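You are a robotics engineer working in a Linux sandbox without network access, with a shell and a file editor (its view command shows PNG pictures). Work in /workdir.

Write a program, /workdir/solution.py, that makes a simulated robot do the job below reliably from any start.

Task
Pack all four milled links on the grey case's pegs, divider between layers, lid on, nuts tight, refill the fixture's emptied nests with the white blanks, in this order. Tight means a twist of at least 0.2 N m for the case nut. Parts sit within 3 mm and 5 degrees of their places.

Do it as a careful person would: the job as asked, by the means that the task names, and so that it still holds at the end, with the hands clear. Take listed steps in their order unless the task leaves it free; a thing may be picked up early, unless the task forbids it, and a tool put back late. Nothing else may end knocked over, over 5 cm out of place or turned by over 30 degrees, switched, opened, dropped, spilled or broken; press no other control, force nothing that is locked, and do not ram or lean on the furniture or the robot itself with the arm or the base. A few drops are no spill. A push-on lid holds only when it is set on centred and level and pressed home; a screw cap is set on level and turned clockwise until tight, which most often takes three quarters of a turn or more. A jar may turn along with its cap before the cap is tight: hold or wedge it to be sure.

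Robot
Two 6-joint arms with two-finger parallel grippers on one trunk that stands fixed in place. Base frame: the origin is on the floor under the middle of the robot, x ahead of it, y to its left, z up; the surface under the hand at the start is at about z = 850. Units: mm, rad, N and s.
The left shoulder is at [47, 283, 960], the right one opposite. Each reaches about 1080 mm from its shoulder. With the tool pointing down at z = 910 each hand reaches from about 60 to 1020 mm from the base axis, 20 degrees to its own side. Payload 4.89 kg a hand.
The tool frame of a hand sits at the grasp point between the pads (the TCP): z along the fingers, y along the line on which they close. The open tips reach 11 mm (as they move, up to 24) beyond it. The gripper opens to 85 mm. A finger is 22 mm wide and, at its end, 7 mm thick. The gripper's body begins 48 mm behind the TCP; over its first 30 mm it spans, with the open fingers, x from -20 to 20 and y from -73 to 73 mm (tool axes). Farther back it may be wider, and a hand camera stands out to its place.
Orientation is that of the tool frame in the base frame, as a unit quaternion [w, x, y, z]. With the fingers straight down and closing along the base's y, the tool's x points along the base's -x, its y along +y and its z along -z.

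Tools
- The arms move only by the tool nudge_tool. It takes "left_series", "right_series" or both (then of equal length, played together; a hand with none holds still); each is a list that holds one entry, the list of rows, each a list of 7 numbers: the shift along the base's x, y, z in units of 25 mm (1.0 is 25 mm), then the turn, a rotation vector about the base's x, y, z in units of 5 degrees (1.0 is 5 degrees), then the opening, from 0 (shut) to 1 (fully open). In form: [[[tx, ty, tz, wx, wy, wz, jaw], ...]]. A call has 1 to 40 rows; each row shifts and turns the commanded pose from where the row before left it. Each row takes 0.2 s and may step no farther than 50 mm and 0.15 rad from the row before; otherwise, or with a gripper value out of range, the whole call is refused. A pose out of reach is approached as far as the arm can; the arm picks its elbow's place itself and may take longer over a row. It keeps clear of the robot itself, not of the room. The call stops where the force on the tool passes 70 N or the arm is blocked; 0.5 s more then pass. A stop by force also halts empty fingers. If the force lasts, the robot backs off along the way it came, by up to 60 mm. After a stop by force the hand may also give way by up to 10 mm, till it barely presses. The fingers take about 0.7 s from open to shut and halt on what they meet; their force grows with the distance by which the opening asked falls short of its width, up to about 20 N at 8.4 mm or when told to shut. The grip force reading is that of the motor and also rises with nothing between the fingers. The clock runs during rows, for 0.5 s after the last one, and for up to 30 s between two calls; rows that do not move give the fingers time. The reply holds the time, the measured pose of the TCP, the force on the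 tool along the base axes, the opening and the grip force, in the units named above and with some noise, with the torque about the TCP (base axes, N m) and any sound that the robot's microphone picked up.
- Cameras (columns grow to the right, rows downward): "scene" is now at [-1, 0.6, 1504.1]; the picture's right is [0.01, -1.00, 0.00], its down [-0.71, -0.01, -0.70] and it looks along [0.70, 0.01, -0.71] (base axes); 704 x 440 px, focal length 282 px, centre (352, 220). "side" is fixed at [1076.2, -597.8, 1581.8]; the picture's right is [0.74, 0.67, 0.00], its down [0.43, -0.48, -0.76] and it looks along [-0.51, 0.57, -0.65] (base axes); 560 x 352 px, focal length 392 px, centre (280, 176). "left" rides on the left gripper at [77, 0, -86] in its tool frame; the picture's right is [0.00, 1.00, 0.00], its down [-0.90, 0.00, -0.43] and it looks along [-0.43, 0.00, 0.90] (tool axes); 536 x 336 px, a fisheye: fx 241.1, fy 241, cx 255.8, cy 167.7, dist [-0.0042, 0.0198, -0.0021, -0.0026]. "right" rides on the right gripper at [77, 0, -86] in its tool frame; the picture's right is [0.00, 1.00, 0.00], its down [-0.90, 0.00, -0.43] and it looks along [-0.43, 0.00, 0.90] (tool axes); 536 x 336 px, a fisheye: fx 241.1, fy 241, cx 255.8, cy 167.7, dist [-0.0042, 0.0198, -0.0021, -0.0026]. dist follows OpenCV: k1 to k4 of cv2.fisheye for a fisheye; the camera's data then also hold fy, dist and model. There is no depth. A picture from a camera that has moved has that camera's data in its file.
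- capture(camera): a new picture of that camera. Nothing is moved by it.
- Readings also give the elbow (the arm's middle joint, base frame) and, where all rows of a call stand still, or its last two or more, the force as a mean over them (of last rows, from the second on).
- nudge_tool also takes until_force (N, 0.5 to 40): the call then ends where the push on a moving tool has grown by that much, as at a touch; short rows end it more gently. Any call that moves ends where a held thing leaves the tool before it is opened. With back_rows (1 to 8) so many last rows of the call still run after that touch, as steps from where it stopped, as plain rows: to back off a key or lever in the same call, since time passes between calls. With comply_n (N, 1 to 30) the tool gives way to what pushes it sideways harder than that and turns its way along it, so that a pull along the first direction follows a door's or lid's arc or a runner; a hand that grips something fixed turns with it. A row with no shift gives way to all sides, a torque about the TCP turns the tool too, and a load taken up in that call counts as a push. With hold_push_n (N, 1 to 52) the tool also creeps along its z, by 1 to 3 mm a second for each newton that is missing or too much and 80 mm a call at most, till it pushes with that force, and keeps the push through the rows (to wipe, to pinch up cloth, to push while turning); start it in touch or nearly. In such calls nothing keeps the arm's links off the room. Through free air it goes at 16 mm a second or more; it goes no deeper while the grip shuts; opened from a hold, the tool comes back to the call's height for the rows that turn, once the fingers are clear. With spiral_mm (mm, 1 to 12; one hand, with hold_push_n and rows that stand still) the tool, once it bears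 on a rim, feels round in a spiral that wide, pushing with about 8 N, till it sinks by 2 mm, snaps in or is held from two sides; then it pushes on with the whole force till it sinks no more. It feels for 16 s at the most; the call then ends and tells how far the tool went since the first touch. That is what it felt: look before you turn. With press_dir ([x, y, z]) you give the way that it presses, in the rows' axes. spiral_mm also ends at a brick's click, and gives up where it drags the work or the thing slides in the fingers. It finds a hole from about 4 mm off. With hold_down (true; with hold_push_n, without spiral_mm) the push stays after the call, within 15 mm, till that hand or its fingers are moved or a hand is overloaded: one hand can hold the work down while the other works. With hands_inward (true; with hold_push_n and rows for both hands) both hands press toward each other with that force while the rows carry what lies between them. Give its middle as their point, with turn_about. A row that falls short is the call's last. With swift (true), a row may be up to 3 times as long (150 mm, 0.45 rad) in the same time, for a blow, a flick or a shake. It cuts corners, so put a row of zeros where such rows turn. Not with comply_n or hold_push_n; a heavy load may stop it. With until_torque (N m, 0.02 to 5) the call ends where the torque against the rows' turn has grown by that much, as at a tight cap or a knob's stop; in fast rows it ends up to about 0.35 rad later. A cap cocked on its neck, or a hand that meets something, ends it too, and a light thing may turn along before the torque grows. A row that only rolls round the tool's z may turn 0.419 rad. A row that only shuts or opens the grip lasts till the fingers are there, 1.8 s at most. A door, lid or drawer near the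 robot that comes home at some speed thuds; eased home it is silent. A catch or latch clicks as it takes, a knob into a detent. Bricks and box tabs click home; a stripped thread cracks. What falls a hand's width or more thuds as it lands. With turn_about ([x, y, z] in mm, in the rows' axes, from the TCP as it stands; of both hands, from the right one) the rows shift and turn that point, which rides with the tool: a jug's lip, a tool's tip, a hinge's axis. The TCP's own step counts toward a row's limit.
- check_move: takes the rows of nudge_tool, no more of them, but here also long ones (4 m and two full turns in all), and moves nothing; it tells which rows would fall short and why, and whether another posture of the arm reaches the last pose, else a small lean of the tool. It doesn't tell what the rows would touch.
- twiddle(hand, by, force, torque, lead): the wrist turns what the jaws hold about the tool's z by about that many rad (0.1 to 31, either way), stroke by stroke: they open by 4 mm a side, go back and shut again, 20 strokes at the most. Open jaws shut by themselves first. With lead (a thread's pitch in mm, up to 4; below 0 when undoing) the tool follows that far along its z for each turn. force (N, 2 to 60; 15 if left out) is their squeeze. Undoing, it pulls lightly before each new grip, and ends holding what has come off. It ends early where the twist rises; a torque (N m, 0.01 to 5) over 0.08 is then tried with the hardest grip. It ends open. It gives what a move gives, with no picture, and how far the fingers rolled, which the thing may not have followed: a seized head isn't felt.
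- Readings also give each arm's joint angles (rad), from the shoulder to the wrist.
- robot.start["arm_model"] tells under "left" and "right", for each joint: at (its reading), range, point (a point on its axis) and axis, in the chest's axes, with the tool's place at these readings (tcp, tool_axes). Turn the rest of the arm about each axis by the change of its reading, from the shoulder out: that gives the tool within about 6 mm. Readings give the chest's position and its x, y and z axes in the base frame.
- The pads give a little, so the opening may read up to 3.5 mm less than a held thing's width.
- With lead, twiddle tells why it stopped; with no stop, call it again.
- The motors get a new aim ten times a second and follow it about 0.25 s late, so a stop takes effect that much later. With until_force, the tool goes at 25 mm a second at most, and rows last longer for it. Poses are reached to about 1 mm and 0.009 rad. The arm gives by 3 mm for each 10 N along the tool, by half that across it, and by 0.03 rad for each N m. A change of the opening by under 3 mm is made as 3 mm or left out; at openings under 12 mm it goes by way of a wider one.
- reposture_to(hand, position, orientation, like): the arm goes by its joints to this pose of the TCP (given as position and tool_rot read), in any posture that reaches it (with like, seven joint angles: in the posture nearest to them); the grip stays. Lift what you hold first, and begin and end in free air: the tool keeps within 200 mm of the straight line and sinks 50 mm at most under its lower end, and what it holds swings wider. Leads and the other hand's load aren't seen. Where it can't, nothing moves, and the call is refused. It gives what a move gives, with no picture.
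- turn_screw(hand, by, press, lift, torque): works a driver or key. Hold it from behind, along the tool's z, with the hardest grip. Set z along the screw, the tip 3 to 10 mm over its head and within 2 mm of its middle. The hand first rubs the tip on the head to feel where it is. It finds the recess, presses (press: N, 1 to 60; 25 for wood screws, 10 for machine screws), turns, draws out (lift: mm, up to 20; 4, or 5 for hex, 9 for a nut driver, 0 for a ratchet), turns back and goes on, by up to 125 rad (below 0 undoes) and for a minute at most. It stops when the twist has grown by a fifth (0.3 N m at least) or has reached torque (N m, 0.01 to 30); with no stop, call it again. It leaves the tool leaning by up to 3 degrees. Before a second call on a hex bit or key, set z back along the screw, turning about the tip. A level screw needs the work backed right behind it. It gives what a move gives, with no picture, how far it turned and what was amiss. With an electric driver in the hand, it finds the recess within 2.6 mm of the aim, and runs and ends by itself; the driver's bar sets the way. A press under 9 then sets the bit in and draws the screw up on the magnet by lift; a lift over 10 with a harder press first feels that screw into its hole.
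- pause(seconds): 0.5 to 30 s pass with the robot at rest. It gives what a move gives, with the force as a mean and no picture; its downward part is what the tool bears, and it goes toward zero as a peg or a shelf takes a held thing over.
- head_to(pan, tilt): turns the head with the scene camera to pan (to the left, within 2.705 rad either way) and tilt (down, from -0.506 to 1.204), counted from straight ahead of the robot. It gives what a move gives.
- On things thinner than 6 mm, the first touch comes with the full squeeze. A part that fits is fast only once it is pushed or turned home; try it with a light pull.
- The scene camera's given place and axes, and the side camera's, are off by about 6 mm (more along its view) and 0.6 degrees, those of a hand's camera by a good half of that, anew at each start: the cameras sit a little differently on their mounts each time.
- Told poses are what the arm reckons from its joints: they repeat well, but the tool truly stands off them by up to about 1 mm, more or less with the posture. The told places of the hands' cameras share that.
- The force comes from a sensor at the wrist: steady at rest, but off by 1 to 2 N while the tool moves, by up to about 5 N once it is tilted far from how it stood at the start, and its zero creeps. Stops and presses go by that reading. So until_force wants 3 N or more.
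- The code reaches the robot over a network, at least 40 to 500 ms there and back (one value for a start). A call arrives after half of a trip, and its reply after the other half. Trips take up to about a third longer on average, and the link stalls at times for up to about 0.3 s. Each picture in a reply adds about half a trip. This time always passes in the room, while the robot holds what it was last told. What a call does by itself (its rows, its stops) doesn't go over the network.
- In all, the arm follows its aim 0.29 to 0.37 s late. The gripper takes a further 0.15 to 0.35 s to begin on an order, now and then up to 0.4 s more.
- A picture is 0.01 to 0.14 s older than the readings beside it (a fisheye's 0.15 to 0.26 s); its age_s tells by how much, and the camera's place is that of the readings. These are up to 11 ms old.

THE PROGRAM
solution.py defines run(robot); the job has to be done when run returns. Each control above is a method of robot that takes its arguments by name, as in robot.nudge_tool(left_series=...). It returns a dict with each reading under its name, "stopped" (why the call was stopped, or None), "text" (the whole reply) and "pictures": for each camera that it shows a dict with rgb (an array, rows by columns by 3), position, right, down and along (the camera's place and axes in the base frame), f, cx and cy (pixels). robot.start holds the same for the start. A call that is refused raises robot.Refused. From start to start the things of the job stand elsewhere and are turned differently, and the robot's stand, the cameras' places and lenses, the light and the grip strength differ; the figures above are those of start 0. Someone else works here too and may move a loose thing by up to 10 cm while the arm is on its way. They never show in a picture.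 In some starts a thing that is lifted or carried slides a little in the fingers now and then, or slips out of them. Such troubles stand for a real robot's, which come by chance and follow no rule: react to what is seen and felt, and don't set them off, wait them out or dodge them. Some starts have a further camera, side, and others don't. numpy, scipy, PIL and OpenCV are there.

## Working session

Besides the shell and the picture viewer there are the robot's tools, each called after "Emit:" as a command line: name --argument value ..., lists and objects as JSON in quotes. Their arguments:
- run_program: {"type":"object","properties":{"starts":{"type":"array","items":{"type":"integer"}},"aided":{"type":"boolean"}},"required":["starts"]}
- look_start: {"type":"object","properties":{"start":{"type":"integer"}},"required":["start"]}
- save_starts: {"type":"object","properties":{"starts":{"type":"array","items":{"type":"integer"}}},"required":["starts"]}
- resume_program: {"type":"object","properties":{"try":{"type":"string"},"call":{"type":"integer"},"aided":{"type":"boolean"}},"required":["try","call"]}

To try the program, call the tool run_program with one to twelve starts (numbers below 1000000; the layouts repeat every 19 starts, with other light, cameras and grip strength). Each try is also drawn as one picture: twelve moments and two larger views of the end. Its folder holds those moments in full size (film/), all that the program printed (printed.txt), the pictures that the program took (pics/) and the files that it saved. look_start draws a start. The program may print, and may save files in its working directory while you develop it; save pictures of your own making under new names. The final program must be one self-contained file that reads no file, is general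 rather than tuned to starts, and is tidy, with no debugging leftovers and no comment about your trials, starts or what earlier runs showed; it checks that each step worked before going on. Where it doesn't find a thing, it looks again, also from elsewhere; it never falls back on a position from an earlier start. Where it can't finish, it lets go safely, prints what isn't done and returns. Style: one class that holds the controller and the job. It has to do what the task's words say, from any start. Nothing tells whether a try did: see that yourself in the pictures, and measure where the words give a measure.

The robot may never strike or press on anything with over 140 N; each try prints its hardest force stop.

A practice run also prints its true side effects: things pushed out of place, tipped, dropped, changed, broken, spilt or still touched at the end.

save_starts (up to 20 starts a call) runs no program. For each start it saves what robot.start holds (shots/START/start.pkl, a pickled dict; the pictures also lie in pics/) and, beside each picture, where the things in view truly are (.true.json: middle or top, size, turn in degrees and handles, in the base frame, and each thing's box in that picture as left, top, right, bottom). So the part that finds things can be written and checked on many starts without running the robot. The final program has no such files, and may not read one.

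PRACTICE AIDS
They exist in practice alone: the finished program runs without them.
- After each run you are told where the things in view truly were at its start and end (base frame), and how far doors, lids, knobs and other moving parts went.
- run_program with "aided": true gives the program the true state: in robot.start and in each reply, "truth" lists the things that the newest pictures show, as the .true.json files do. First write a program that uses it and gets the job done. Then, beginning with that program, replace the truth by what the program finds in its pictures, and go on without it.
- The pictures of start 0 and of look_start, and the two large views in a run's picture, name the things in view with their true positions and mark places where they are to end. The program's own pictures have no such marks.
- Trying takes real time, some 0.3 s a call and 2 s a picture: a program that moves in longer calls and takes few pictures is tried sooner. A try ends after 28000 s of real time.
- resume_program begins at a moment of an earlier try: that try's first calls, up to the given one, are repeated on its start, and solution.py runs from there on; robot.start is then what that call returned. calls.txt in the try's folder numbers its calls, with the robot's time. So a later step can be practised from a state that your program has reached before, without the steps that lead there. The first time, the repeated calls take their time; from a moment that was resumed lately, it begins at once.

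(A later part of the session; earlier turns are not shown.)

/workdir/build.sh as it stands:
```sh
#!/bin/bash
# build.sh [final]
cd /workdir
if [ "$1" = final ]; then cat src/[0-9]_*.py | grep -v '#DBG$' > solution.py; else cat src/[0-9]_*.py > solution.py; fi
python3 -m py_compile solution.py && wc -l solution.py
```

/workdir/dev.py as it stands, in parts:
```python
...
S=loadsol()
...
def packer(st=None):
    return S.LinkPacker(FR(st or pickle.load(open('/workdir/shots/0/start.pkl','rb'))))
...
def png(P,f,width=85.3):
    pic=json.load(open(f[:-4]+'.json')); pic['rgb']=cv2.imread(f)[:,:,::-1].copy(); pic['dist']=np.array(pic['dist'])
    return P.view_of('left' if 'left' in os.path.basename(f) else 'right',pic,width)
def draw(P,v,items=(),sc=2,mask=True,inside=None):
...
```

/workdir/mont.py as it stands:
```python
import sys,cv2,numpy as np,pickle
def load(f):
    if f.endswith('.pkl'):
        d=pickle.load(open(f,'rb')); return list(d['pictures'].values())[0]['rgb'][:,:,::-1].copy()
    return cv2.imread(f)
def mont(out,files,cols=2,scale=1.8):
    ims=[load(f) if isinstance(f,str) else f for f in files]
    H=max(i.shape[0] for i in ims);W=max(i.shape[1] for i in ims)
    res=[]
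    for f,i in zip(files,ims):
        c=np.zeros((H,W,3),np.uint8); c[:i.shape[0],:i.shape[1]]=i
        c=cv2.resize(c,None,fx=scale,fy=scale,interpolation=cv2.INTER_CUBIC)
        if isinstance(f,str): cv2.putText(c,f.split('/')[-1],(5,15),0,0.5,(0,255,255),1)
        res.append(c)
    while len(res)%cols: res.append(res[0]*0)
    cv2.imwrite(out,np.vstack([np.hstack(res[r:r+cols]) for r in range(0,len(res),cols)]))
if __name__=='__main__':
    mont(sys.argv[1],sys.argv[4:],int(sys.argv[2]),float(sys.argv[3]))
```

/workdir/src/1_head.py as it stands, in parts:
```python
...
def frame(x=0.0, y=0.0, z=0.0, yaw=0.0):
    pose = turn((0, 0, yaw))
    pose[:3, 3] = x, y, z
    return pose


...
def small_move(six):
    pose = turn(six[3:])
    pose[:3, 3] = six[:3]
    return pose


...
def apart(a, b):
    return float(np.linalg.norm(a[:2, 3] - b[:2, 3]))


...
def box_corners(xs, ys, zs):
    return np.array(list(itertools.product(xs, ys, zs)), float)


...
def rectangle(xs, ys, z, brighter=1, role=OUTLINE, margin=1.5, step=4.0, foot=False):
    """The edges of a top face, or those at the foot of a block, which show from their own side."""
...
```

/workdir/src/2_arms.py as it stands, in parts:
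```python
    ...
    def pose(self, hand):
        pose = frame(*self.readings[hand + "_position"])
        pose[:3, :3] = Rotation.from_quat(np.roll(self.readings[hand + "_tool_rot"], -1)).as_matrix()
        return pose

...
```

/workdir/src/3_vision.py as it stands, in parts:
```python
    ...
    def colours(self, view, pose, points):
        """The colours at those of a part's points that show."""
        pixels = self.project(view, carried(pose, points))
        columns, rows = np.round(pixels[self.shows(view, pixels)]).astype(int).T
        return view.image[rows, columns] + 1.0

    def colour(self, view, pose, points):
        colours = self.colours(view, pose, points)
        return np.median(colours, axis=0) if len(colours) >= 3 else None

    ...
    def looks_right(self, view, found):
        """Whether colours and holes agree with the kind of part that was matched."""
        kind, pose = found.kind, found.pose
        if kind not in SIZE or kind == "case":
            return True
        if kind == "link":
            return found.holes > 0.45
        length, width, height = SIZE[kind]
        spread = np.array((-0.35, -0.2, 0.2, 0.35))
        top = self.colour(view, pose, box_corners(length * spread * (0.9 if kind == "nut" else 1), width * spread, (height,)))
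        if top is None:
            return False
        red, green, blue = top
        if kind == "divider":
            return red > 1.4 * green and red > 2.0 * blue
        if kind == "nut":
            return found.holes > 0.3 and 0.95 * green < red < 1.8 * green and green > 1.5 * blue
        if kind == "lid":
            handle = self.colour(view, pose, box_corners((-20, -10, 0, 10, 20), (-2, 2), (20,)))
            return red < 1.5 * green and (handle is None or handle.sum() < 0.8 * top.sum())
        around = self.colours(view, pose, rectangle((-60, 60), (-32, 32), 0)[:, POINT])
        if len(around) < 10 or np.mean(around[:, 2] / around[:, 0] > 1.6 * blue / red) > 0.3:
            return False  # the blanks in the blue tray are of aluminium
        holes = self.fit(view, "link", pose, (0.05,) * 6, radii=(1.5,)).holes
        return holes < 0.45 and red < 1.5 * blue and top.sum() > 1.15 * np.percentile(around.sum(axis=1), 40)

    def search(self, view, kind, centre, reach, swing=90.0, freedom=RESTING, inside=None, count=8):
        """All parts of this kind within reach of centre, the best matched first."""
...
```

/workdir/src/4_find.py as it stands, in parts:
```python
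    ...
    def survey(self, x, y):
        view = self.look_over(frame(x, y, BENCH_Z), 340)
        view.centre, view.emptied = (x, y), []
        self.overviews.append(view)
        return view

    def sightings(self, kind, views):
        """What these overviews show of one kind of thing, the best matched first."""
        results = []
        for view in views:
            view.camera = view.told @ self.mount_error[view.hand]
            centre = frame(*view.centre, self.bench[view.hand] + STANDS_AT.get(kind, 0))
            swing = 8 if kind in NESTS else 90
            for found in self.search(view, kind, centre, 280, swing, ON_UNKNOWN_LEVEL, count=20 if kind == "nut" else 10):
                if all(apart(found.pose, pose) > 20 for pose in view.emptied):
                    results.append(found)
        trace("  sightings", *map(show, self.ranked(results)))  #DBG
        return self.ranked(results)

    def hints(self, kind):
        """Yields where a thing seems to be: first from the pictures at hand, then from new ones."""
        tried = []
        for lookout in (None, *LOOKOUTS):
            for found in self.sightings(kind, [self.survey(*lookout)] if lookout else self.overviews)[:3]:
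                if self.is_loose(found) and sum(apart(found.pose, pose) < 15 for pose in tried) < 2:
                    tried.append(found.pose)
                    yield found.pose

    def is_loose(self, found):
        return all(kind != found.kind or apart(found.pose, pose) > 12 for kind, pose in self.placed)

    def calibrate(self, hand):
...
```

```bash
cd /workdir; cat > t4.py <<'E'
from dev import *
import mont
P=packer(); P.mount_error['left']=S.small_move(np.array([-0.5,0.5,1.87,-0.26,0.7,0.0]))
fs=sorted(f for f in glob.glob('runs/007_start0/pics/*.png') if '/000' not in f)
ims=[]
for i in (13,14):
    v=png(P,fs[i-1]); r=P.search(v,'blank',S.frame(v.camera[0,3],v.camera[1,3],850),400,freedom=S.ON_UNKNOWN_LEVEL,count=12); ims.append(draw(P,v,r,sc=2))
    for x in r:
        a=P.colours(v,x.pose,S.rectangle((-60,60),(-32,32),0)[:,:3]); top=P.colour(v,x.pose,S.box_corners((-30,0,30),(-6,6),(16,)))
        print(i,top,np.percentile(a[:,2]/a[:,0],(10,50,70,90)).round(2),np.percentile(a[:,2]/a[:,1],(10,50,70,90)).round(2))
mont.mont('v/a.png',ims,1,1)
E
python3 t4.py
```

```text
13 [241.00021 232.12138 197.6153 ] [0.68 0.69 0.71 0.75] [0.7  0.73 0.74 0.79]
14 [207.88098 204.72638 195.58931] [1.09 1.35 1.38 1.47] [1.05 1.18 1.19 1.23]
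14 [255.65253 249.39447 194.3795 ] [0.36 0.53 0.68 0.83] [0.55 0.67 0.73 0.89]
```

View /workdir/v/a.png

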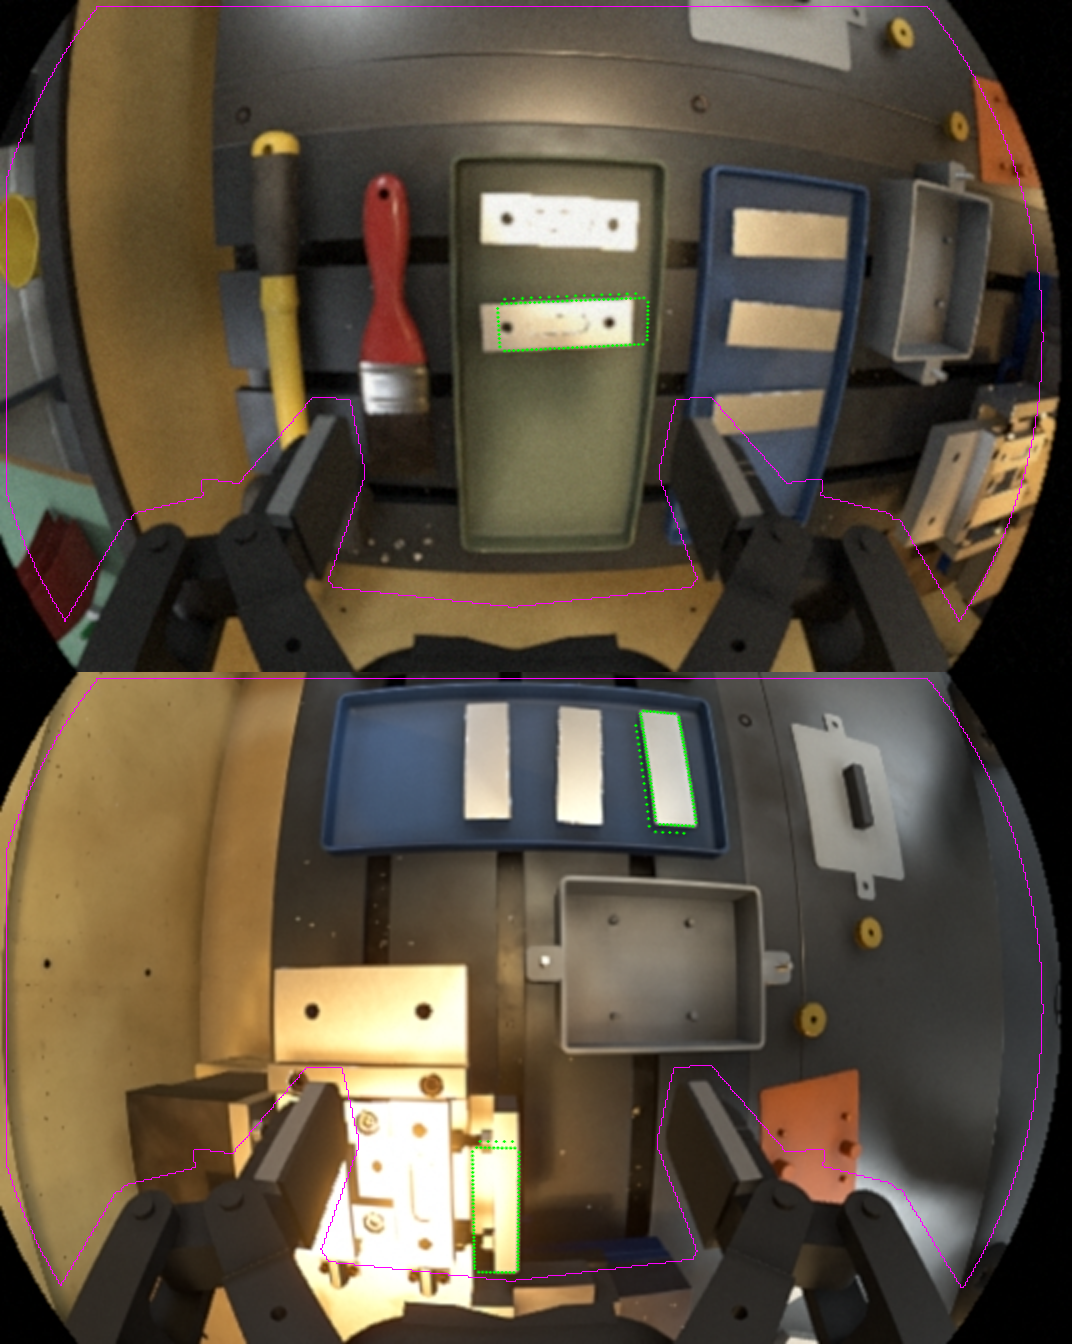

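```bash
cd /workdir; python3 - <<'E'
s=open('src/3_vision.py').read()
s=s.replace("np.mean(around[:, 2] / around[:, 0] > 1.6 * blue / red) > 0.3","np.mean(around[:, 2] / around[:, 0] > 1.35 * blue / red) > 0.6")
open('src/3_vision.py','w').write(s)
s=open('src/4_find.py').read()
s=s.replace('''        return all(kind != found.kind or apart(found.pose, pose) > 12 for kind, pose in self.placed)
''','''        """Whether this is neither a part already in its place nor an aluminium blank in a tray or a rear nest."""
        if found.kind == "blank":
            x, y, _ = found.pose[:3, 3] - self.nests["right nest"][:3, 3]
            if x > -215 and y < -200 or any(apart(found.pose, nest @ frame(x=59)) < 15 for nest in self.nests.values()):
                return False
        return all(kind != found.kind or np.linalg.norm(found.pose[:3, 3] - pose[:3, 3]) > 11 for kind, pose in self.placed)
''')
s=s.replace('''            for found in self.sightings(kind, [self.survey(*lookout)] if lookout else self.overviews)[:3]:
                if self.is_loose(found) and sum(''','''            for found in self.sightings(kind, [self.survey(*lookout)] if lookout else self.overviews)[:3]:
                if sum(''')
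s=s.replace('''                if all(apart(found.pose, pose) > 20 for pose in view.emptied):''','''                if self.is_loose(found) and all(apart(found.pose, pose) > 20 for pose in view.emptied):''')
open('src/4_find.py','w').write(s)
E
./build.sh
```

```text
1119 solution.py
```

Emit:
run_program --starts '[3,6,13]' --aided true

```text
start 3: the program ran to its end; ended at 261 s after 159 calls; force stops 0; side effects: none; picture: runs/009_start3/film.png
truly, at the start (base frame, mm): milled link middle [906.0, 1.0, 935.0], turned 0.0 degrees; milled link middle [906.0, 357.0, 935.0], turned 0.0 degrees; milled link middle [738.0, -450.0, 862.0], turned -2.0 degrees; milled link middle [806.0, -450.0, 862.0], turned 3.0 degrees; case divider middle [598.0, 36.0, 860.0], turned 101.0 degrees; case lid middle [593.0, -322.0, 861.0], turned 78.0 degrees; case nut middle [545.0, -111.0, 858.0], turned 10.0 degrees; case nut middle [592.0, -122.0, 858.0], turned -14.0 degrees; white blank middle [566.0, 149.0, 858.0], turned 88.0 degrees; white blank middle [584.0, 236.0, 858.0], turned 86.0 degrees; aluminium blank middle [738.0, -280.0, 862.0], turned 2.0 degrees; link case middle [755.0, -125.0, 879.0], turned 0.0 degrees; aluminium blank middle [806.0, -277.0, 862.0], turned -3.0 degrees; spindle guard middle [806.0, 548.0, 1343.0], turned to 0.0 degrees (shut 0.0, open 100.0); tray for blanks middle [845.0, -280.0, 861.0], turned 0.0 degrees
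truly, at the end (base frame, mm): milled link middle [786.0, -126.0, 881.0], turned 0.0 degrees; milled link middle [906.0, 357.0, 935.0], turned 0.0 degrees; milled link middle [785.0, -126.0, 862.0], turned 0.0 degrees; milled link middle [727.0, -125.0, 862.0], turned 0.0 degrees; case divider middle [757.0, -125.0, 880.0], turned 0.0 degrees; case lid middle [593.0, -322.0, 861.0], turned 78.0 degrees; case nut middle [545.0, -111.0, 858.0], turned 10.0 degrees; case nut middle [592.0, -122.0, 858.0], turned -14.0 degrees; white blank middle [566.0, 149.0, 858.0], turned 88.0 degrees; white blank middle [584.0, 236.0, 858.0], turned 86.0 degrees
truly, parts that move: spindle guard turns from 0 (shut) to 100 (open) degrees: 0 at the start, 0 to 0 on the way, 0 at the end; sliding jaw slides from -1 (shut) to 12 (open) mm: 0.1 at the start, 0.1 to 0.1 on the way, 0.1 at the end
d; the commanded pose now lies on the row's line, as far along as th
  probe 0 0 short 2.38 off [0.12 0.1 ] [-0.7, -0.5, 0.4] [0.05, -0.05, 0.08]
   move left (785.5 -122.9 892.7 y89.21 t37.20) -> (785.5 -122.9 900.0 y89.13 t37.02) [-0.9, -0.6, 0.7] 31.9 stopped in row 2 (left hand): the force on the tool changed by as much as was asked; the commanded pose now lies on the row's line, as far along as th
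  pushed 2.28
   picture 33 left (785.1 -122.6 957.8 y89.56 t36.69) 85.1 t 249.7
  near <case (755.3 -125.9 849.4 y-0.38 t0.02) sup 0.98 hol 0.00 seen 0.61 dbt 0.09>
  divider in case <divider (756.2 -125.7 869.1 y-0.45 t0.02) sup 0.85 hol 0.00 seen 0.59 dbt 0.10> [ 8.600e-01  1.700e-01  1.975e+01  0.000e+00 -1.000e-02 -7.000e-02]
  placed <link (785.3 -126.3 871.6 y89.52 t0.25) sup 1.00 hol 1.00 seen 0.90 dbt 0.36> [-0.34 -0.1  -0.49  0.25  0.11 -0.02]
STATE {'parked': {'right'}, 'bench': {'left': np.float64(849.9873862142507), 'right': np.float64(850.1478776148846)}} call 151
===== link left nest 249.7 call 151
   move left (904.2 338.4 1000.7 y-89.81 t25.54) -> (804.9 -40.6 995.4 y58.07 t34.64) [-0.7, -0.5, -0.3] 85.1 
Setback: the left arm did not reach its goal.
!!!!! SETBACK the left arm did not reach its goal call 153 None
   move left (904.2 338.4 1000.7 y-89.81 t25.54) -> (804.3 -37.5 995.2 y57.11 t34.62) [-1.3, -1.1, -0.5] 85.1 
Setback: the left arm did not reach its goal.
!!!!! SETBACK the left arm did not reach its goal call 154 None
   move left (904.2 338.4 1000.7 y-89.81 t25.54) -> (804.5 -34.9 994.4 y56.25 t34.59) [-0.7, -1.4, -0.2] 85.1 
Setback: the left arm did not reach its goal.
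!!!!! SETBACK the left arm did not reach its goal call 155 None
   move left (904.2 338.4 1000.7 y-89.81 t25.54) -> (803.6 -31.8 994.0 y55.72 t34.63) [-1.7, -1.1, -0.2] 85.1 
Setback: the left arm did not reach its goal.
!!!!! SETBACK the left arm did not reach its goal call 156 None
   move left (904.2 338.4 1000.7 y-89.81 t25.54) -> (802.7 -29.2 994.5 y54.72 t34.41) [-0.3, -1.2, 0.0] 85.1 
Setback: the left arm did not reach its goal.
!!!!! SETBACK the left arm did not reach its goal call 157 None
   move left (904.2 338.4 1000.7 y-89.81 t25.54) -> (802.6 -26.1 994.0 y53.80 t34.35) [-0.9, -1.0, 0.2] 85.1 
Setback: the left arm did not reach its goal.
!!!!! SETBACK the left arm did not reach its goal call 158 None
Stopped: the link could not be brought to its place. Not done: the fourth link, the lid, the far nut, the near nut, the right blank, the left blank.

start 6: the program ran to its end; ended at 296 s after 186 calls; force stops 0; side effects: none; picture: runs/009_start6/film.png
truly, at the start (base frame, mm): milled link middle [906.0, 151.0, 935.0], turned 0.0 degrees; milled link middle [906.0, 507.0, 935.0], turned 0.0 degrees; milled link middle [738.0, -300.0, 862.0], turned -2.0 degrees; milled link middle [806.0, -300.0, 862.0], turned 3.0 degrees; case divider middle [622.0, 182.0, 860.0], turned 90.0 degrees; case lid middle [613.0, -175.0, 861.0], turned 91.0 degrees; case nut middle [586.0, -34.0, 858.0], turned -4.0 degrees; case nut middle [608.0, 27.0, 858.0], turned -46.0 degrees; white blank middle [606.0, 302.0, 858.0], turned 106.0 degrees; white blank middle [598.0, 378.0, 858.0], turned 92.0 degrees; spindle guard middle [806.0, 698.0, 1343.0], turned to 0.0 degrees (shut 0.0, open 100.0); aluminium blank middle [738.0, -130.0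, 862.0], turned 2.0 degrees; four-nest fixture middle [916.0, 335.0, 922.0], turned 0.0 degrees; link case middle [755.0, 25.0, 879.0], turned 0.0 degrees; aluminium blank middle [965.0, 507.0, 935.0], turned 0.0 degrees
truly, at the end (base frame, mm): milled link middle [785.0, 28.0, 881.0], turned -1.0 degrees; milled link middle [906.0, 507.0, 935.0], turned 0.0 degrees; milled link middle [784.0, 27.0, 862.0], turned 0.0 degrees; milled link middle [727.0, 27.0, 862.0], turned 0.0 degrees; case divider middle [756.0, 27.0, 880.0], turned 180.0 degrees; case lid middle [613.0, -175.0, 861.0], turned 91.0 degrees; case nut middle [586.0, -34.0, 858.0], turned -4.0 degrees; case nut middle [608.0, 27.0, 858.0], turned -46.0 degrees; white blank middle [606.0, 302.0, 858.0], turned 106.0 degrees; white blank middle [598.0, 378.0, 858.0], turned 92.0 degrees
truly, parts that move: spindle guard turns from 0 (shut) to 100 (open) degrees: 0 at the start, 0 to 0 on the way, 0 at the end; vise screw turns from 0 (shut) to 1080 (open) degrees: 0 at the start, 0 to 0 on the way, 0 at the end; sliding jaw slides from -1 (shut) to 12 (open) mm: 0.1 at the start, 0.1 to 0.1 on the way, 0.1 at the end
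) sup 1.00 hol 0.00 seen 0.65 dbt 0.11> [-0.14  0.59 19.81 -0.   -0.02 -0.13]
  seat (784.4 27.2 871.9 y89.53 t0.04)
   settle 0 0.38
   move left (784.9 28.3 896.8 y89.07 t25.60) -> (784.9 28.3 900.4 y88.90 t25.66) [0.0, -0.1, 0.6] 31.6 stopped in row 4 (left hand): the force on the tool changed by as much as was asked; the commanded pose now lies on the row's line, as far along as th
  probe 0 0 short -0.39 off [0.07 0.06] [0.0, -0.1, 0.6] [0.03, -0.08, 0.03]
   picture 38 left (784.8 28.3 957.9 y88.90 t25.66) 85.3 t 282.7
  near <case (755.8 27.0 849.3 y-0.40 t0.02) sup 0.97 hol 0.00 seen 0.87 dbt 0.06>
  divider in case <divider (755.9 27.6 868.5 y-0.51 t0.04) sup 0.82 hol 0.00 seen 0.86 dbt 0.09> [ 0.1   0.64 19.21  0.02 -0.   -0.11]
  placed <link (784.8 28.1 871.8 y89.15 t0.92) sup 0.98 hol 1.00 seen 1.00 dbt 0.32> [ 0.73  0.09  0.29  0.18 -0.87 -0.34]
STATE {'parked': {'right'}, 'bench': {'left': np.float64(849.6369430886522), 'right': np.float64(849.9661197725263)}} call 177
===== link left nest 282.7 call 177
   move left (906.3 488.8 999.5 y-90.06 t25.47) -> (822.2 170.0 995.6 y34.23 t25.06) [-0.3, -0.6, -0.2] 85.3 
Setback: the left arm did not reach its goal.
!!!!! SETBACK the left arm did not reach its goal call 179 None
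   move left (906.3 488.8 999.5 y-90.06 t25.47) -> (821.2 174.0 995.2 y32.79 t25.12) [-0.3, -0.7, -0.3] 85.3 
Setback: the left arm did not reach its goal.
!!!!! SETBACK the left arm did not reach its goal call 180 None
   move left (906.3 488.8 999.5 y-90.06 t25.47) -> (820.5 178.0 994.9 y31.44 t25.03) [0.3, -0.4, -0.5] 85.3 
Setback: the left arm did not reach its goal.
!!!!! SETBACK the left arm did not reach its goal call 181 None
   move left (906.3 488.8 999.5 y-90.06 t25.47) -> (820.2 181.1 993.8 y30.04 t24.90) [0.6, -0.7, -0.5] 85.3 
Setback: the left arm did not reach its goal.
!!!!! SETBACK the left arm did not reach its goal call 182 None
   move left (906.3 488.8 999.5 y-90.06 t25.47) -> (820.2 185.3 994.1 y28.59 t24.60) [0.1, -0.7, -0.1] 85.3 
Setback: the left arm did not reach its goal.
!!!!! SETBACK the left arm did not reach its goal call 183 None
   move left (906.3 488.8 999.5 y-90.06 t25.47) -> (820.0 189.3 993.4 y27.24 t24.51) [0.4, -1.3, -0.7] 85.3 
Setback: the left arm did not reach its goal.
!!!!! SETBACK the left arm did not reach its goal call 184 None
Stopped: the link could not be brought to its place. Not done: the fourth link, the lid, the far nut, the near nut, the right blank, the left blank.

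start 13: the program ran to its end; ended at 377 s after 205 calls; force stops 0; side effects: none; picture: runs/009_start13/film.png
truly, at the start (base frame, mm): milled link middle [806.0, -49.0, 935.0], turned 0.0 degrees; milled link middle [806.0, 307.0, 935.0], turned 0.0 degrees; milled link middle [638.0, -500.0, 862.0], turned -2.0 degrees; milled link middle [706.0, -500.0, 862.0], turned 3.0 degrees; case divider middle [501.0, -24.0, 860.0], turned 84.0 degrees; case lid middle [479.0, -355.0, 861.0], turned 126.0 degrees; case nut middle [493.0, -190.0, 858.0], turned -23.0 degrees; case nut middle [517.0, -140.0, 858.0], turned -18.0 degrees; white blank middle [492.0, 98.0, 858.0], turned 106.0 degrees; white blank middle [493.0, 221.0, 858.0], turned 99.0 degrees; aluminium blank middle [638.0, -330.0, 862.0], turned 2.0 degrees; link case middle [655.0, -175.0, 879.0], turned 0.0 degrees; aluminium blank middle [706.0, -327.0, 862.0], turned -3.0 degrees; four-nest fixture middle [816.0, 135.0, 922.0], turned 0.0 degrees; tray for blanks middle [745.0, -330.0, 861.0], turned 0.0 degrees; aluminium blank middle [774.0, -330.0, 862.0], turned 1.0 degrees
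truly, at the end (base frame, mm): milled link middle [684.0, -176.0, 881.0], turned -1.0 degrees; milled link middle [626.0, -175.0, 881.0], turned 179.0 degrees; milled link middle [625.0, -175.0, 862.0], turned 0.0 degrees; milled link middle [683.0, -176.0, 862.0], turned 0.0 degrees; case divider middle [655.0, -176.0, 880.0], turned 0.0 degrees; case lid middle [654.0, -176.0, 904.0], turned 0.0 degrees; case nut middle [736.0, -176.0, 911.0], turned 38.0 degrees; case nut middle [517.0, -140.0, 858.0], turned -18.0 degrees; white blank middle [492.0, 98.0, 858.0], turned 106.0 degrees; white blank middle [493.0, 221.0, 858.0], turned 99.0 degrees; aluminium blank middle [638.0, -330.0, 862.0], turned 2.0 degrees; aluminium blank middle [706.0, -327.0, 862.0], turned -3.0 degrees
truly, parts that move: sliding jaw slides from -1 (shut) to 12 (open) mm: 0.1 at the start, 0.1 to 0.1 on the way, 0.1 at the end; spindle guard turns from 0 (shut) to 100 (open) degrees: 0 at the start, 0 to 0 on the way, 0 at the end; near left ball plunger slides from 0 (shut) to 2 (open) mm: -0 at the start, -0 to -0 on the way, -0 at the end
 -189.6 845.3 y0.00 t0.00) sup 1.00 hol 1.00 seen 1.00 dbt 0.48> <nut (517.3 -139.3 847.0 y0.00 t0.00) sup 1.00 hol 1.00 seen 1.00 dbt 0.63> <nut (863.3 -110.5 851.1 y-0.00 t0.00) sup 0.56 hol 0.44 seen 1.00 dbt 0.85>
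   picture 41 right (492.4 -189.3 953.3 y0.23 t0.26) 85.1 t 323.5
  pick look right False <nut (518.7 -138.6 846.5 y0.00 t0.01) sup 0.98 hol 1.00 seen 1.00 dbt 0.45> <nut (493.6 -189.6 846.4 y0.00 t0.01) sup 0.96 hol 1.00 seen 1.00 dbt 0.35>
   picture 42 right (493.3 -189.2 904.2 y29.91 t0.11) 85.1 t 326.0
  pick look right True <nut (517.7 -138.6 848.3 y30.00 t0.01) sup 1.00 hol 1.00 seen 1.00 dbt 0.60> <nut (492.8 -189.1 848.4 y30.00 t0.01) sup 0.98 hol 1.00 seen 1.00 dbt 0.33>
  grip right nut (492.8 -189.1 875.9 y30.00 t0.00) short -0.2 width 25.6 33.8 [0.6, 0.9, 0.2]
   picture 43 right (736.6 -139.5 953.7 y90.00 t0.16) 25.6 t 337.0
  held <nut (735.8 -139.4 927.4 y90.16 t0.80) sup 0.86 hol 0.88 seen 0.71 dbt 1.28> change [ 0.17  0.18  0.45 -0.55  0.25  0.  ]
  held level <nut (735.7 -139.1 927.0 y90.16 t0.21) sup 0.86 hol 0.88 seen 0.71 dbt 0.23> change [ 0.55  0.33  0.06 -0.01 -0.01 -0.  ]
  near <closed case (653.6 -175.4 850.0 y0.19 t0.03) sup 0.98 hol 0.00 seen 0.96 dbt 0.09>
  seat (735.7 -175.1 902.4 y0.19 t0.03)
   settle 1 0.32
   move right (736.0 -175.6 925.8 y89.96 t0.05) -> (736.2 -175.2 933.7 y89.92 t0.00) [-0.1, 0.2, 0.0] 25.6 stopped in row 4 (right hand): the force on the tool changed by as much as was asked; the commanded pose now lies on the row's line, as far along as t
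  probe 0 0 short 3.95 off [0.21 0.45] [-0.1, 0.2, 0.0] [-0.04, -0.01, 0.0]
   move right (736.2 -175.2 924.7 y89.92 t0.00) -> (736.1 -175.0 928.4 y89.92 t0.16) [-1.4, 0.5, 8.2] 25.6 
  pushed -1.35
   move right (736.1 -175.0 952.2 y89.92 t0.16) -> (736.1 -175.2 948.0 y89.92 t0.16) [-0.2, 0.6, -0.4] 36.5 
   picture 44 right (736.1 -175.2 947.9 y89.92 t0.16) 85.1 t 350.8
  near <closed case (653.2 -175.4 850.2 y-0.09 t0.04) sup 0.79 hol 0.00 seen 0.90 dbt 0.11>
  placed <nut (735.6 -175.2 902.6 y-0.09 t0.07) sup 0.92 hol 0.81 seen 1.00 dbt 0.20> [ 0.4   0.29 -0.17 -0.03  0.    0.  ]
   move left (595.1 -108.5 902.2 y90.11 t42.01) -> (594.9 -108.7 918.6 y90.42 t42.02) [0.0, 0.4, 1.0] 0.0 stopped in row 3 (left hand): the force on the tool changed by as much as was asked; the commanded pose now lies on the row's line, as far along as th
Stopped: the second hand did not find the lid. Not done: the far nut, the near nut, the right blank, the left blank.
```

```bash
cd /workdir; cat > lg.sh <<'E'
#!/bin/bash
# lg.sh run [pattern]
sed 's/stopped in row.*as was asked.*/TOUCH/' /workdir/runs/$1*/printed.txt | grep -v "^STATE" | grep -E "${2:-.}" | cut -c1-${3:-230}
E
chmod +x lg.sh; for s in 3 6 13; do echo "######## $s"; ./lg.sh 009_start$s "calibrate|=====|grip|held|probe|pushed|placed|SETBACK|move.*[0-9] $" 170 | grep -v "SETBACK the left arm did not reach\|y-89.81 t25.54\|y-90.06 t25.47"; done; ls -la --time-style=full-iso runs/009*/film.png
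```

```text
######## 3
calibrate right lid [ 1.18 -1.43  4.26 -0.25 -0.04  0.1   1.54  1.23 -4.22 -0.12] (593.6 -322.0 850.1 y77.93 t0.00) miss80 0.623
calibrate left divider [  0.41   2.84 -11.4   -0.34  -0.     0.21  -0.87   0.38  11.59  -0.29] (597.6 35.8 850.0 y-78.78 t0.00) miss80 0.837
===== link None 99.6 call 54
  grip right link (738.6 -457.4 881.8 y-91.81 t25.47) short 0.0 width 31.5 22.2 [-0.8, -0.6, -0.2]
  held <link (785.7 -150.8 926.6 y-90.04 t1.79) sup 0.80 hol 0.57 seen 0.80 dbt 0.23> change [-0.24  0.04 -3.89 -0.43 -1.73 -0.14]
  probe 0 0 short 7.36 off [ 0.2  -0.19] [-0.9, -0.4, -1.8] [0.06, -0.13, -0.07]
  probe 0 0 short -0.74 off [0.3  0.61] [-0.7, -0.8, -0.9] [0.06, -0.12, -0.04]
  placed <link (785.7 -126.6 853.4 y89.94 t0.57) sup 0.98 hol 1.00 seen 1.00 dbt 0.34> [-0.52 -0.01 -0.95 -0.39  0.3   0.27]
===== link None 136.6 call 76
  grip right link (807.0 -457.5 881.7 y-87.15 t25.46) short -0.2 width 31.5 23.3 [-0.1, 0.3, -0.1]
  held <link (727.3 -150.6 930.4 y-90.15 t2.41) sup 0.84 hol 0.62 seen 0.79 dbt 0.22> change [-0.32 -0.17 -0.63 -1.44 -2.12  0.29]
  held level <link (727.6 -150.5 931.0 y-90.04 t0.12) sup 0.88 hol 0.88 seen 0.79 dbt 0.09> change [-0.43  0.1  -0.01 -0.02 -0.09  0.39]
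  probe 0 0 short -1.08 off [-0.09  0.66] [-1.0, -0.6, 0.0] [0.1, -0.13, -0.03]
  placed <link (728.2 -125.6 852.3 y89.54 t1.25) sup 1.00 hol 1.00 seen 1.00 dbt 0.33> [-0.12 -0.52 -1.85 -0.53  1.1  -0.01]
===== divider None 166.0 call 95
  grip right divider (571.7 30.3 882.6 y11.26 t25.40) short 0.6 width 14.1 23.2 [3.2, 2.1, -1.5]
  held <divider (757.3 -175.5 926.4 y179.79 t1.56) sup 0.98 hol 0.00 seen 0.46 dbt 0.14> change [ 0.18 -0.28 -0.34 -0.11  1.08  0.21]
  probe 0 0 short 19.07 off [ 0.55 -0.03] [-0.4, -0.6, -1.1] [0.09, -0.1, -0.05]
  pushed 8.87
  probe 0 0 short 17.77 off [-0.25  0.17] [-0.8, -0.3, -0.5] [0.06, -0.13, -0.06]
  pushed 8.67
  probe 1 0 short 22.17 off [ 0.75 -0.03] [-0.8, -0.2, -1.3] [0.07, -0.14, -0.07]
  probe -1 0 short 0.47 off [-0.65  0.47] [-0.9, -0.7, -0.9] [0.09, -0.1, -0.05]
  placed <divider (757.6 -125.6 869.2 y-0.49 t0.26) sup 0.99 hol 0.00 seen 0.94 dbt 0.08> [ 0.76  0.26 -0.78  0.   -0.26  0.01]
===== link right nest 214.5 call 128
  grip left link (905.9 3.8 953.9 y89.93 t38.08) short 0.8 width 31.5 22.7 [-1.0, 0.1, 0.8]
  held <link (785.6 -101.5 929.6 y89.42 t1.10) sup 0.95 hol 0.92 seen 0.46 dbt 0.31> change [ 0.18  0.42  3.05  0.66  0.8  -0.08]
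  probe 0 0 short 2.88 off [0.22 0.1 ] [-1.4, 0.0, -0.4] [0.0, -0.06, 0.11]
  pushed 2.58
  probe 0 0 short 2.38 off [0.12 0.1 ] [-0.7, -0.5, 0.4] [0.05, -0.05, 0.08]
  pushed 2.28
  placed <link (785.3 -126.3 871.6 y89.52 t0.25) sup 1.00 hol 1.00 seen 0.90 dbt 0.36> [-0.34 -0.1  -0.49  0.25  0.11 -0.02]
===== link left nest 249.7 call 151
######## 6
calibrate right lid [ 2.69  5.88  0.9   0.35 -0.01  0.04  4.51  2.98  0.84 -0.13] (613.7 -173.8 850.0 y-89.23 t0.00) miss80 0.892
calibrate left divider [ 2.3   0.07 -5.19  0.25  0.03  0.2  -2.85  2.62  3.83  0.04] (557.5 171.6 849.6 y-80.89 t0.00) miss80 0.746
===== link None 113.8 call 64
  grip right link (738.6 -305.6 881.7 y-91.86 t25.48) short -0.3 width 31.6 24.3 [0.9, -0.5, 1.0]
  held <link (784.8 0.2 927.1 y-89.86 t0.42) sup 0.92 hol 0.95 seen 0.67 dbt 0.31> change [ 1.14 -0.02 -3.03 -0.02 -0.22  0.21]
  probe 0 0 short 6.63 off [ 0.14 -0.72] [-0.3, -0.2, 0.3] [-0.05, 0.01, 0.0]
  probe 0 0 short 7.33 off [0.24 0.48] [0.0, -0.8, -1.1] [0.09, 0.0, 0.0]
  probe 1 0 short 7.03 off [ 0.54 -0.02] [0.9, -0.6, -1.6] [0.1, 0.12, 0.06]
  probe -1 0 short -0.77 off [-0.66 -0.22] [0.3, 0.5, 0.2] [-0.08, 0.0, 0.04]
  placed <link (784.4 28.1 853.8 y90.21 t0.44) sup 0.91 hol 0.80 seen 1.00 dbt 0.34> [ 0.67  0.29  0.15 -0.25 -0.41  0.11]
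===== link None 162.9 call 96
  grip right link (807.1 -305.3 881.7 y-86.79 t25.49) short 0.5 width 31.6 24.9 [0.3, -0.3, 1.3]
  held <link (727.4 3.1 929.5 y-89.60 t1.40) sup 0.99 hol 0.97 seen 0.69 dbt 0.31> change [ 1.42 -0.25 -0.68 -0.48 -1.13  0.27]
  held level <link (727.5 3.2 929.9 y-89.68 t0.25) sup 0.99 hol 1.00 seen 0.67 dbt 0.08> change [ 1.34 -0.12 -0.32 -0.01 -0.03  0.19]
  probe 0 0 short 7.37 off [0.33 0.27] [0.7, -0.1, -0.7] [0.0, 0.09, 0.05]
  probe 0 0 short 6.17 off [-0.17 -0.23] [0.0, -1.1, 0.6] [-0.01, 0.09, 0.03]
  probe 1 0 short 6.97 off [1.03 0.27] [0.0, -1.0, 1.3] [0.04, 0.01, 0.04]
  probe -1 0 short 5.97 off [-0.77 -0.53] [0.4, -1.0, -2.0] [0.18, 0.04, 0.04]
  probe 0.5 0.9 short 7.17 off [0.33 1.07] [0.3, -1.1, 0.9] [0.09, 0.03, 0.02]
  probe -0.5 -0.9 short -0.53 off [-0.37 -0.83] [0.4, -0.3, 0.4] [0.18, -0.01, 0.01]
  placed <link (727.1 28.6 853.8 y90.03 t0.68) sup 0.98 hol 0.93 seen 1.00 dbt 0.35> [ 0.08 -0.17  0.12  0.3  -0.64  0.28]
===== divider None 220.6 call 138
  grip left divider (530.6 167.3 881.5 y9.01 t25.51) short -0.1 width 13.9 24.7 [0.2, -1.0, 0.7]
  held <divider (756.1 78.6 926.9 y0.00 t0.37) sup 0.96 hol 0.00 seen 0.46 dbt 0.14> change [ 0.22 -0.39 -0.37 -0.07  0.64  0.08]
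  probe 0 0 short -0.56 off [ 0.23 -0.2 ] [-0.9, -0.3, 0.6] [0.02, -0.09, 0.09]
  placed <divider (755.7 26.6 869.0 y-0.30 t1.21) sup 0.98 hol 0.00 seen 0.84 dbt 0.09> [-0.01 -0.34 -0.49  1.18  0.13  0.12]
===== link right nest 257.6 call 160
  grip left link (906.4 151.7 954.9 y89.85 t25.51) short 0.0 width 31.6 24.9 [-0.1, 0.5, 0.9]
  held <link (784.4 51.6 929.3 y90.13 t0.94) sup 1.00 hol 1.00 seen 0.65 dbt 0.33> change [-0.43  0.51 -1.    0.72 -0.64  0.37]
  held level <link (784.6 51.4 929.8 y90.08 t0.15) sup 1.00 hol 1.00 seen 0.65 dbt 0.08> change [-0.61  0.34 -0.44  0.01 -0.    0.33]
  probe 0 0 short -0.39 off [0.07 0.06] [0.0, -0.1, 0.6] [0.03, -0.08, 0.03]
  placed <link (784.8 28.1 871.8 y89.15 t0.92) sup 0.98 hol 1.00 seen 1.00 dbt 0.32> [ 0.73  0.09  0.29  0.18 -0.87 -0.34]
===== link left nest 282.7 call 177
######## 13
calibrate right lid [ 0.65  0.84 -0.03 -0.23 -0.01 -0.29  1.65  0.74  0.58  0.27] (478.9 -355.1 850.2 y-54.10 t0.00) miss80 0.516
calibrate left divider [  1.39  -2.27 -10.81   0.15   0.07   0.04  -7.15   1.61   8.35   0.05] (500.9 -24.6 849.9 y83.95 t0.00) miss80 0.618
===== link None 107.6 call 54
  grip right link (706.5 -506.9 881.8 y-87.06 t25.47) short 0.4 width 32.0 33.9 [1.5, 0.5, 1.5]
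  held <link (682.5 -199.4 930.1 y-89.86 t1.92) sup 0.87 hol 0.68 seen 0.79 dbt 0.24> change [-0.66  0.21 -0.53 -0.32 -1.83 -0.01]
  held level <link (682.7 -199.4 930.6 y-90.03 t0.12) sup 0.78 hol 0.75 seen 0.79 dbt 0.08> change [-0.69  0.42  0.04 -0.01 -0.05 -0.19]
  probe 0 0 short -0.88 off [ 0.32 -0.1 ] [1.4, 0.3, 1.6] [-0.14, 0.1, 0.09]
  placed <link (683.4 -174.9 852.5 y90.05 t1.20) sup 0.98 hol 0.97 seen 1.00 dbt 0.34> [-0.48  0.47 -1.67  0.17  1.19  0.03]
===== link None 144.7 call 73
  grip right link (637.8 -506.8 882.0 y-91.91 t25.47) short -0.1 width 31.7 33.9 [1.0, 0.3, 1.0]
  held <link (625.8 -198.9 929.9 y-90.03 t1.86) sup 0.84 hol 0.72 seen 0.77 dbt 0.25> change [-0.52  0.17 -0.46 -0.12 -2.04 -0.11]
  held level <link (625.6 -198.8 930.5 y-89.88 t0.14) sup 0.78 hol 0.80 seen 0.77 dbt 0.08> change [-0.55  0.05  0.14 -0.   -0.07  0.04]
  probe 0 0 short -0.75 off [0.11 0.24] [1.3, 0.7, 1.5] [-0.12, 0.14, 0.07]
  placed <link (625.5 -174.9 853.2 y90.26 t1.04) sup 1.00 hol 1.00 seen 1.00 dbt 0.34> [-0.36  0.2  -1.17 -0.07  1.02  0.14]
===== divider None 177.0 call 92
  grip right divider (473.0 -20.9 882.2 y-5.84 t25.49) short -0.3 width 14.1 33.5 [1.5, 0.2, 0.9]
  held <divider (653.5 -225.3 926.4 y-179.57 t1.45) sup 0.98 hol 0.00 seen 0.45 dbt 0.12> change [0.46 0.39 0.03 0.39 1.46 0.08]
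  probe 0 0 short 0.26 off [0.29 0.29] [1.3, 0.7, 0.6] [-0.21, 0.11, 0.07]
  placed <divider (655.2 -173.9 870.2 y0.20 t1.01) sup 0.98 hol 0.00 seen 0.88 dbt 0.09> [ 0.56  0.43 -0.08 -0.56 -0.85  0.  ]
===== link right nest 209.8 call 111
  grip left link (806.7 -49.4 956.0 y89.92 t25.49) short 0.4 width 31.7 34.1 [-1.2, 0.4, 1.1]
  held <link (682.8 -148.6 928.5 y90.14 t1.78) sup 1.00 hol 1.00 seen 0.64 dbt 0.33> change [ 0.52  0.39  1.44  0.58 -1.51  0.16]
  held level <link (683.0 -148.9 927.6 y90.14 t0.22) sup 0.87 hol 0.75 seen 0.64 dbt 0.08> change [ 0.23  0.24  0.52  0.   -0.06  0.16]
  probe 0 0 short 1.07 off [ 0.03 -0.29] [0.4, 0.2, 1.4] [-0.08, 0.04, 0.01]
  placed <link (684.4 -175.8 872.3 y89.56 t1.60) sup 1.00 hol 1.00 seen 1.00 dbt 0.33> [ 0.01 -0.12  0.15  0.77 -1.38  0.02]
===== link left nest 240.8 call 128
   move left (806.0 288.0 1000.4 y-90.01 t25.49) -> (738.9 36.4 996.0 y7.67 t25.24) [-0.2, 0.0, 0.1] 85.1 
   move left (806.0 288.0 1000.4 y-90.01 t25.49) -> (740.4 47.3 996.3 y3.86 t25.22) [-0.3, 0.1, 0.0] 85.1 
   move left (806.0 288.0 1000.4 y-90.01 t25.49) -> (743.6 68.0 996.0 y-3.54 t24.95) [0.2, 0.2, -0.2] 85.1 
  grip left link (806.1 288.3 955.6 y-89.99 t25.49) short -0.6 width 31.7 33.3 [-0.8, 0.9, -0.3]
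  held <link (626.9 -150.8 928.9 y89.33 t1.71) sup 0.98 hol 0.97 seen 0.77 dbt 0.25> change [ 0.14  0.37  1.43  0.52 -1.6  -0.14]
  held level <link (627.1 -150.8 928.3 y89.29 t0.35) sup 0.89 hol 0.78 seen 0.77 dbt 0.09> change [ 0.1   0.2   0.89  0.   -0.12 -0.17]
  probe 0 0 short 7.48 off [-0.2  -0.58] [0.5, 0.3, -0.9] [-0.01, 0.05, -0.02]
  probe 0 0 short 1.18 off [0.   0.02] [0.6, 0.4, 0.6] [-0.1, 0.09, -0.03]
  placed <link (627.2 -175.8 872.9 y89.65 t0.45) sup 1.00 hol 1.00 seen 1.00 dbt 0.34> [-0.16 -0.27  0.56 -0.42  0.11 -0.38]
===== lid None 284.5 call 154
  grip right lid (482.9 -352.0 878.4 y35.91 t25.37) short -0.4 width 60.2 33.4 [1.0, 0.9, 0.6]
  held <lid (654.9 -235.8 917.0 y-179.62 t0.48) sup 0.97 hol 1.00 seen 0.83 dbt 0.14> change [-0.2   0.12 -5.52  0.1  -0.18  0.17]
  probe 0 0 short -0.06 off [ 0.09 -0.16] [2.0, 0.8, 1.2] [-0.28, 0.25, 0.13]
  placed <lid (654.7 -175.3 893.3 y0.17 t0.36) sup 0.85 hol 0.29 seen 0.74 dbt 0.10> [-0.03  0.04  0.01 -0.29 -0.04  0.  ]
===== nut None 318.9 call 173
  grip right nut (492.8 -189.1 875.9 y30.00 t0.00) short -0.2 width 25.6 33.8 [0.6, 0.9, 0.2]
  held <nut (735.8 -139.4 927.4 y90.16 t0.80) sup 0.86 hol 0.88 seen 0.71 dbt 1.28> change [ 0.17  0.18  0.45 -0.55  0.25  0.  ]
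  held level <nut (735.7 -139.1 927.0 y90.16 t0.21) sup 0.86 hol 0.88 seen 0.71 dbt 0.23> change [ 0.55  0.33  0.06 -0.01 -0.01 -0.  ]
  probe 0 0 short 3.95 off [0.21 0.45] [-0.1, 0.2, 0.0] [-0.04, -0.01, 0.0]
   move right (736.2 -175.2 924.7 y89.92 t0.00) -> (736.1 -175.0 928.4 y89.92 t0.16) [-1.4, 0.5, 8.2] 25.6 
  pushed -1.35
   move right (736.1 -175.0 952.2 y89.92 t0.16) -> (736.1 -175.2 948.0 y89.92 t0.16) [-0.2, 0.6, -0.4] 36.5 
  placed <nut (735.6 -175.2 902.6 y-0.09 t0.07) sup 0.92 hol 0.81 seen 1.00 dbt 0.20> [ 0.4   0.29 -0.17 -0.03  0.    0.  ]
-rw-r--r-- 1 agent agent 1569063 1970-01-01 00:00:00.000000000 +0000 runs/009_start13/film.png
-rw-r--r-- 1 agent agent 1597996 1970-01-01 00:00:00.000000000 +0000 runs/009_start3/film.png
-rw-r--r-- 1 agent agent 1657396 1970-01-01 00:00:00.000000000 +0000 runs/009_start6/film.png
```

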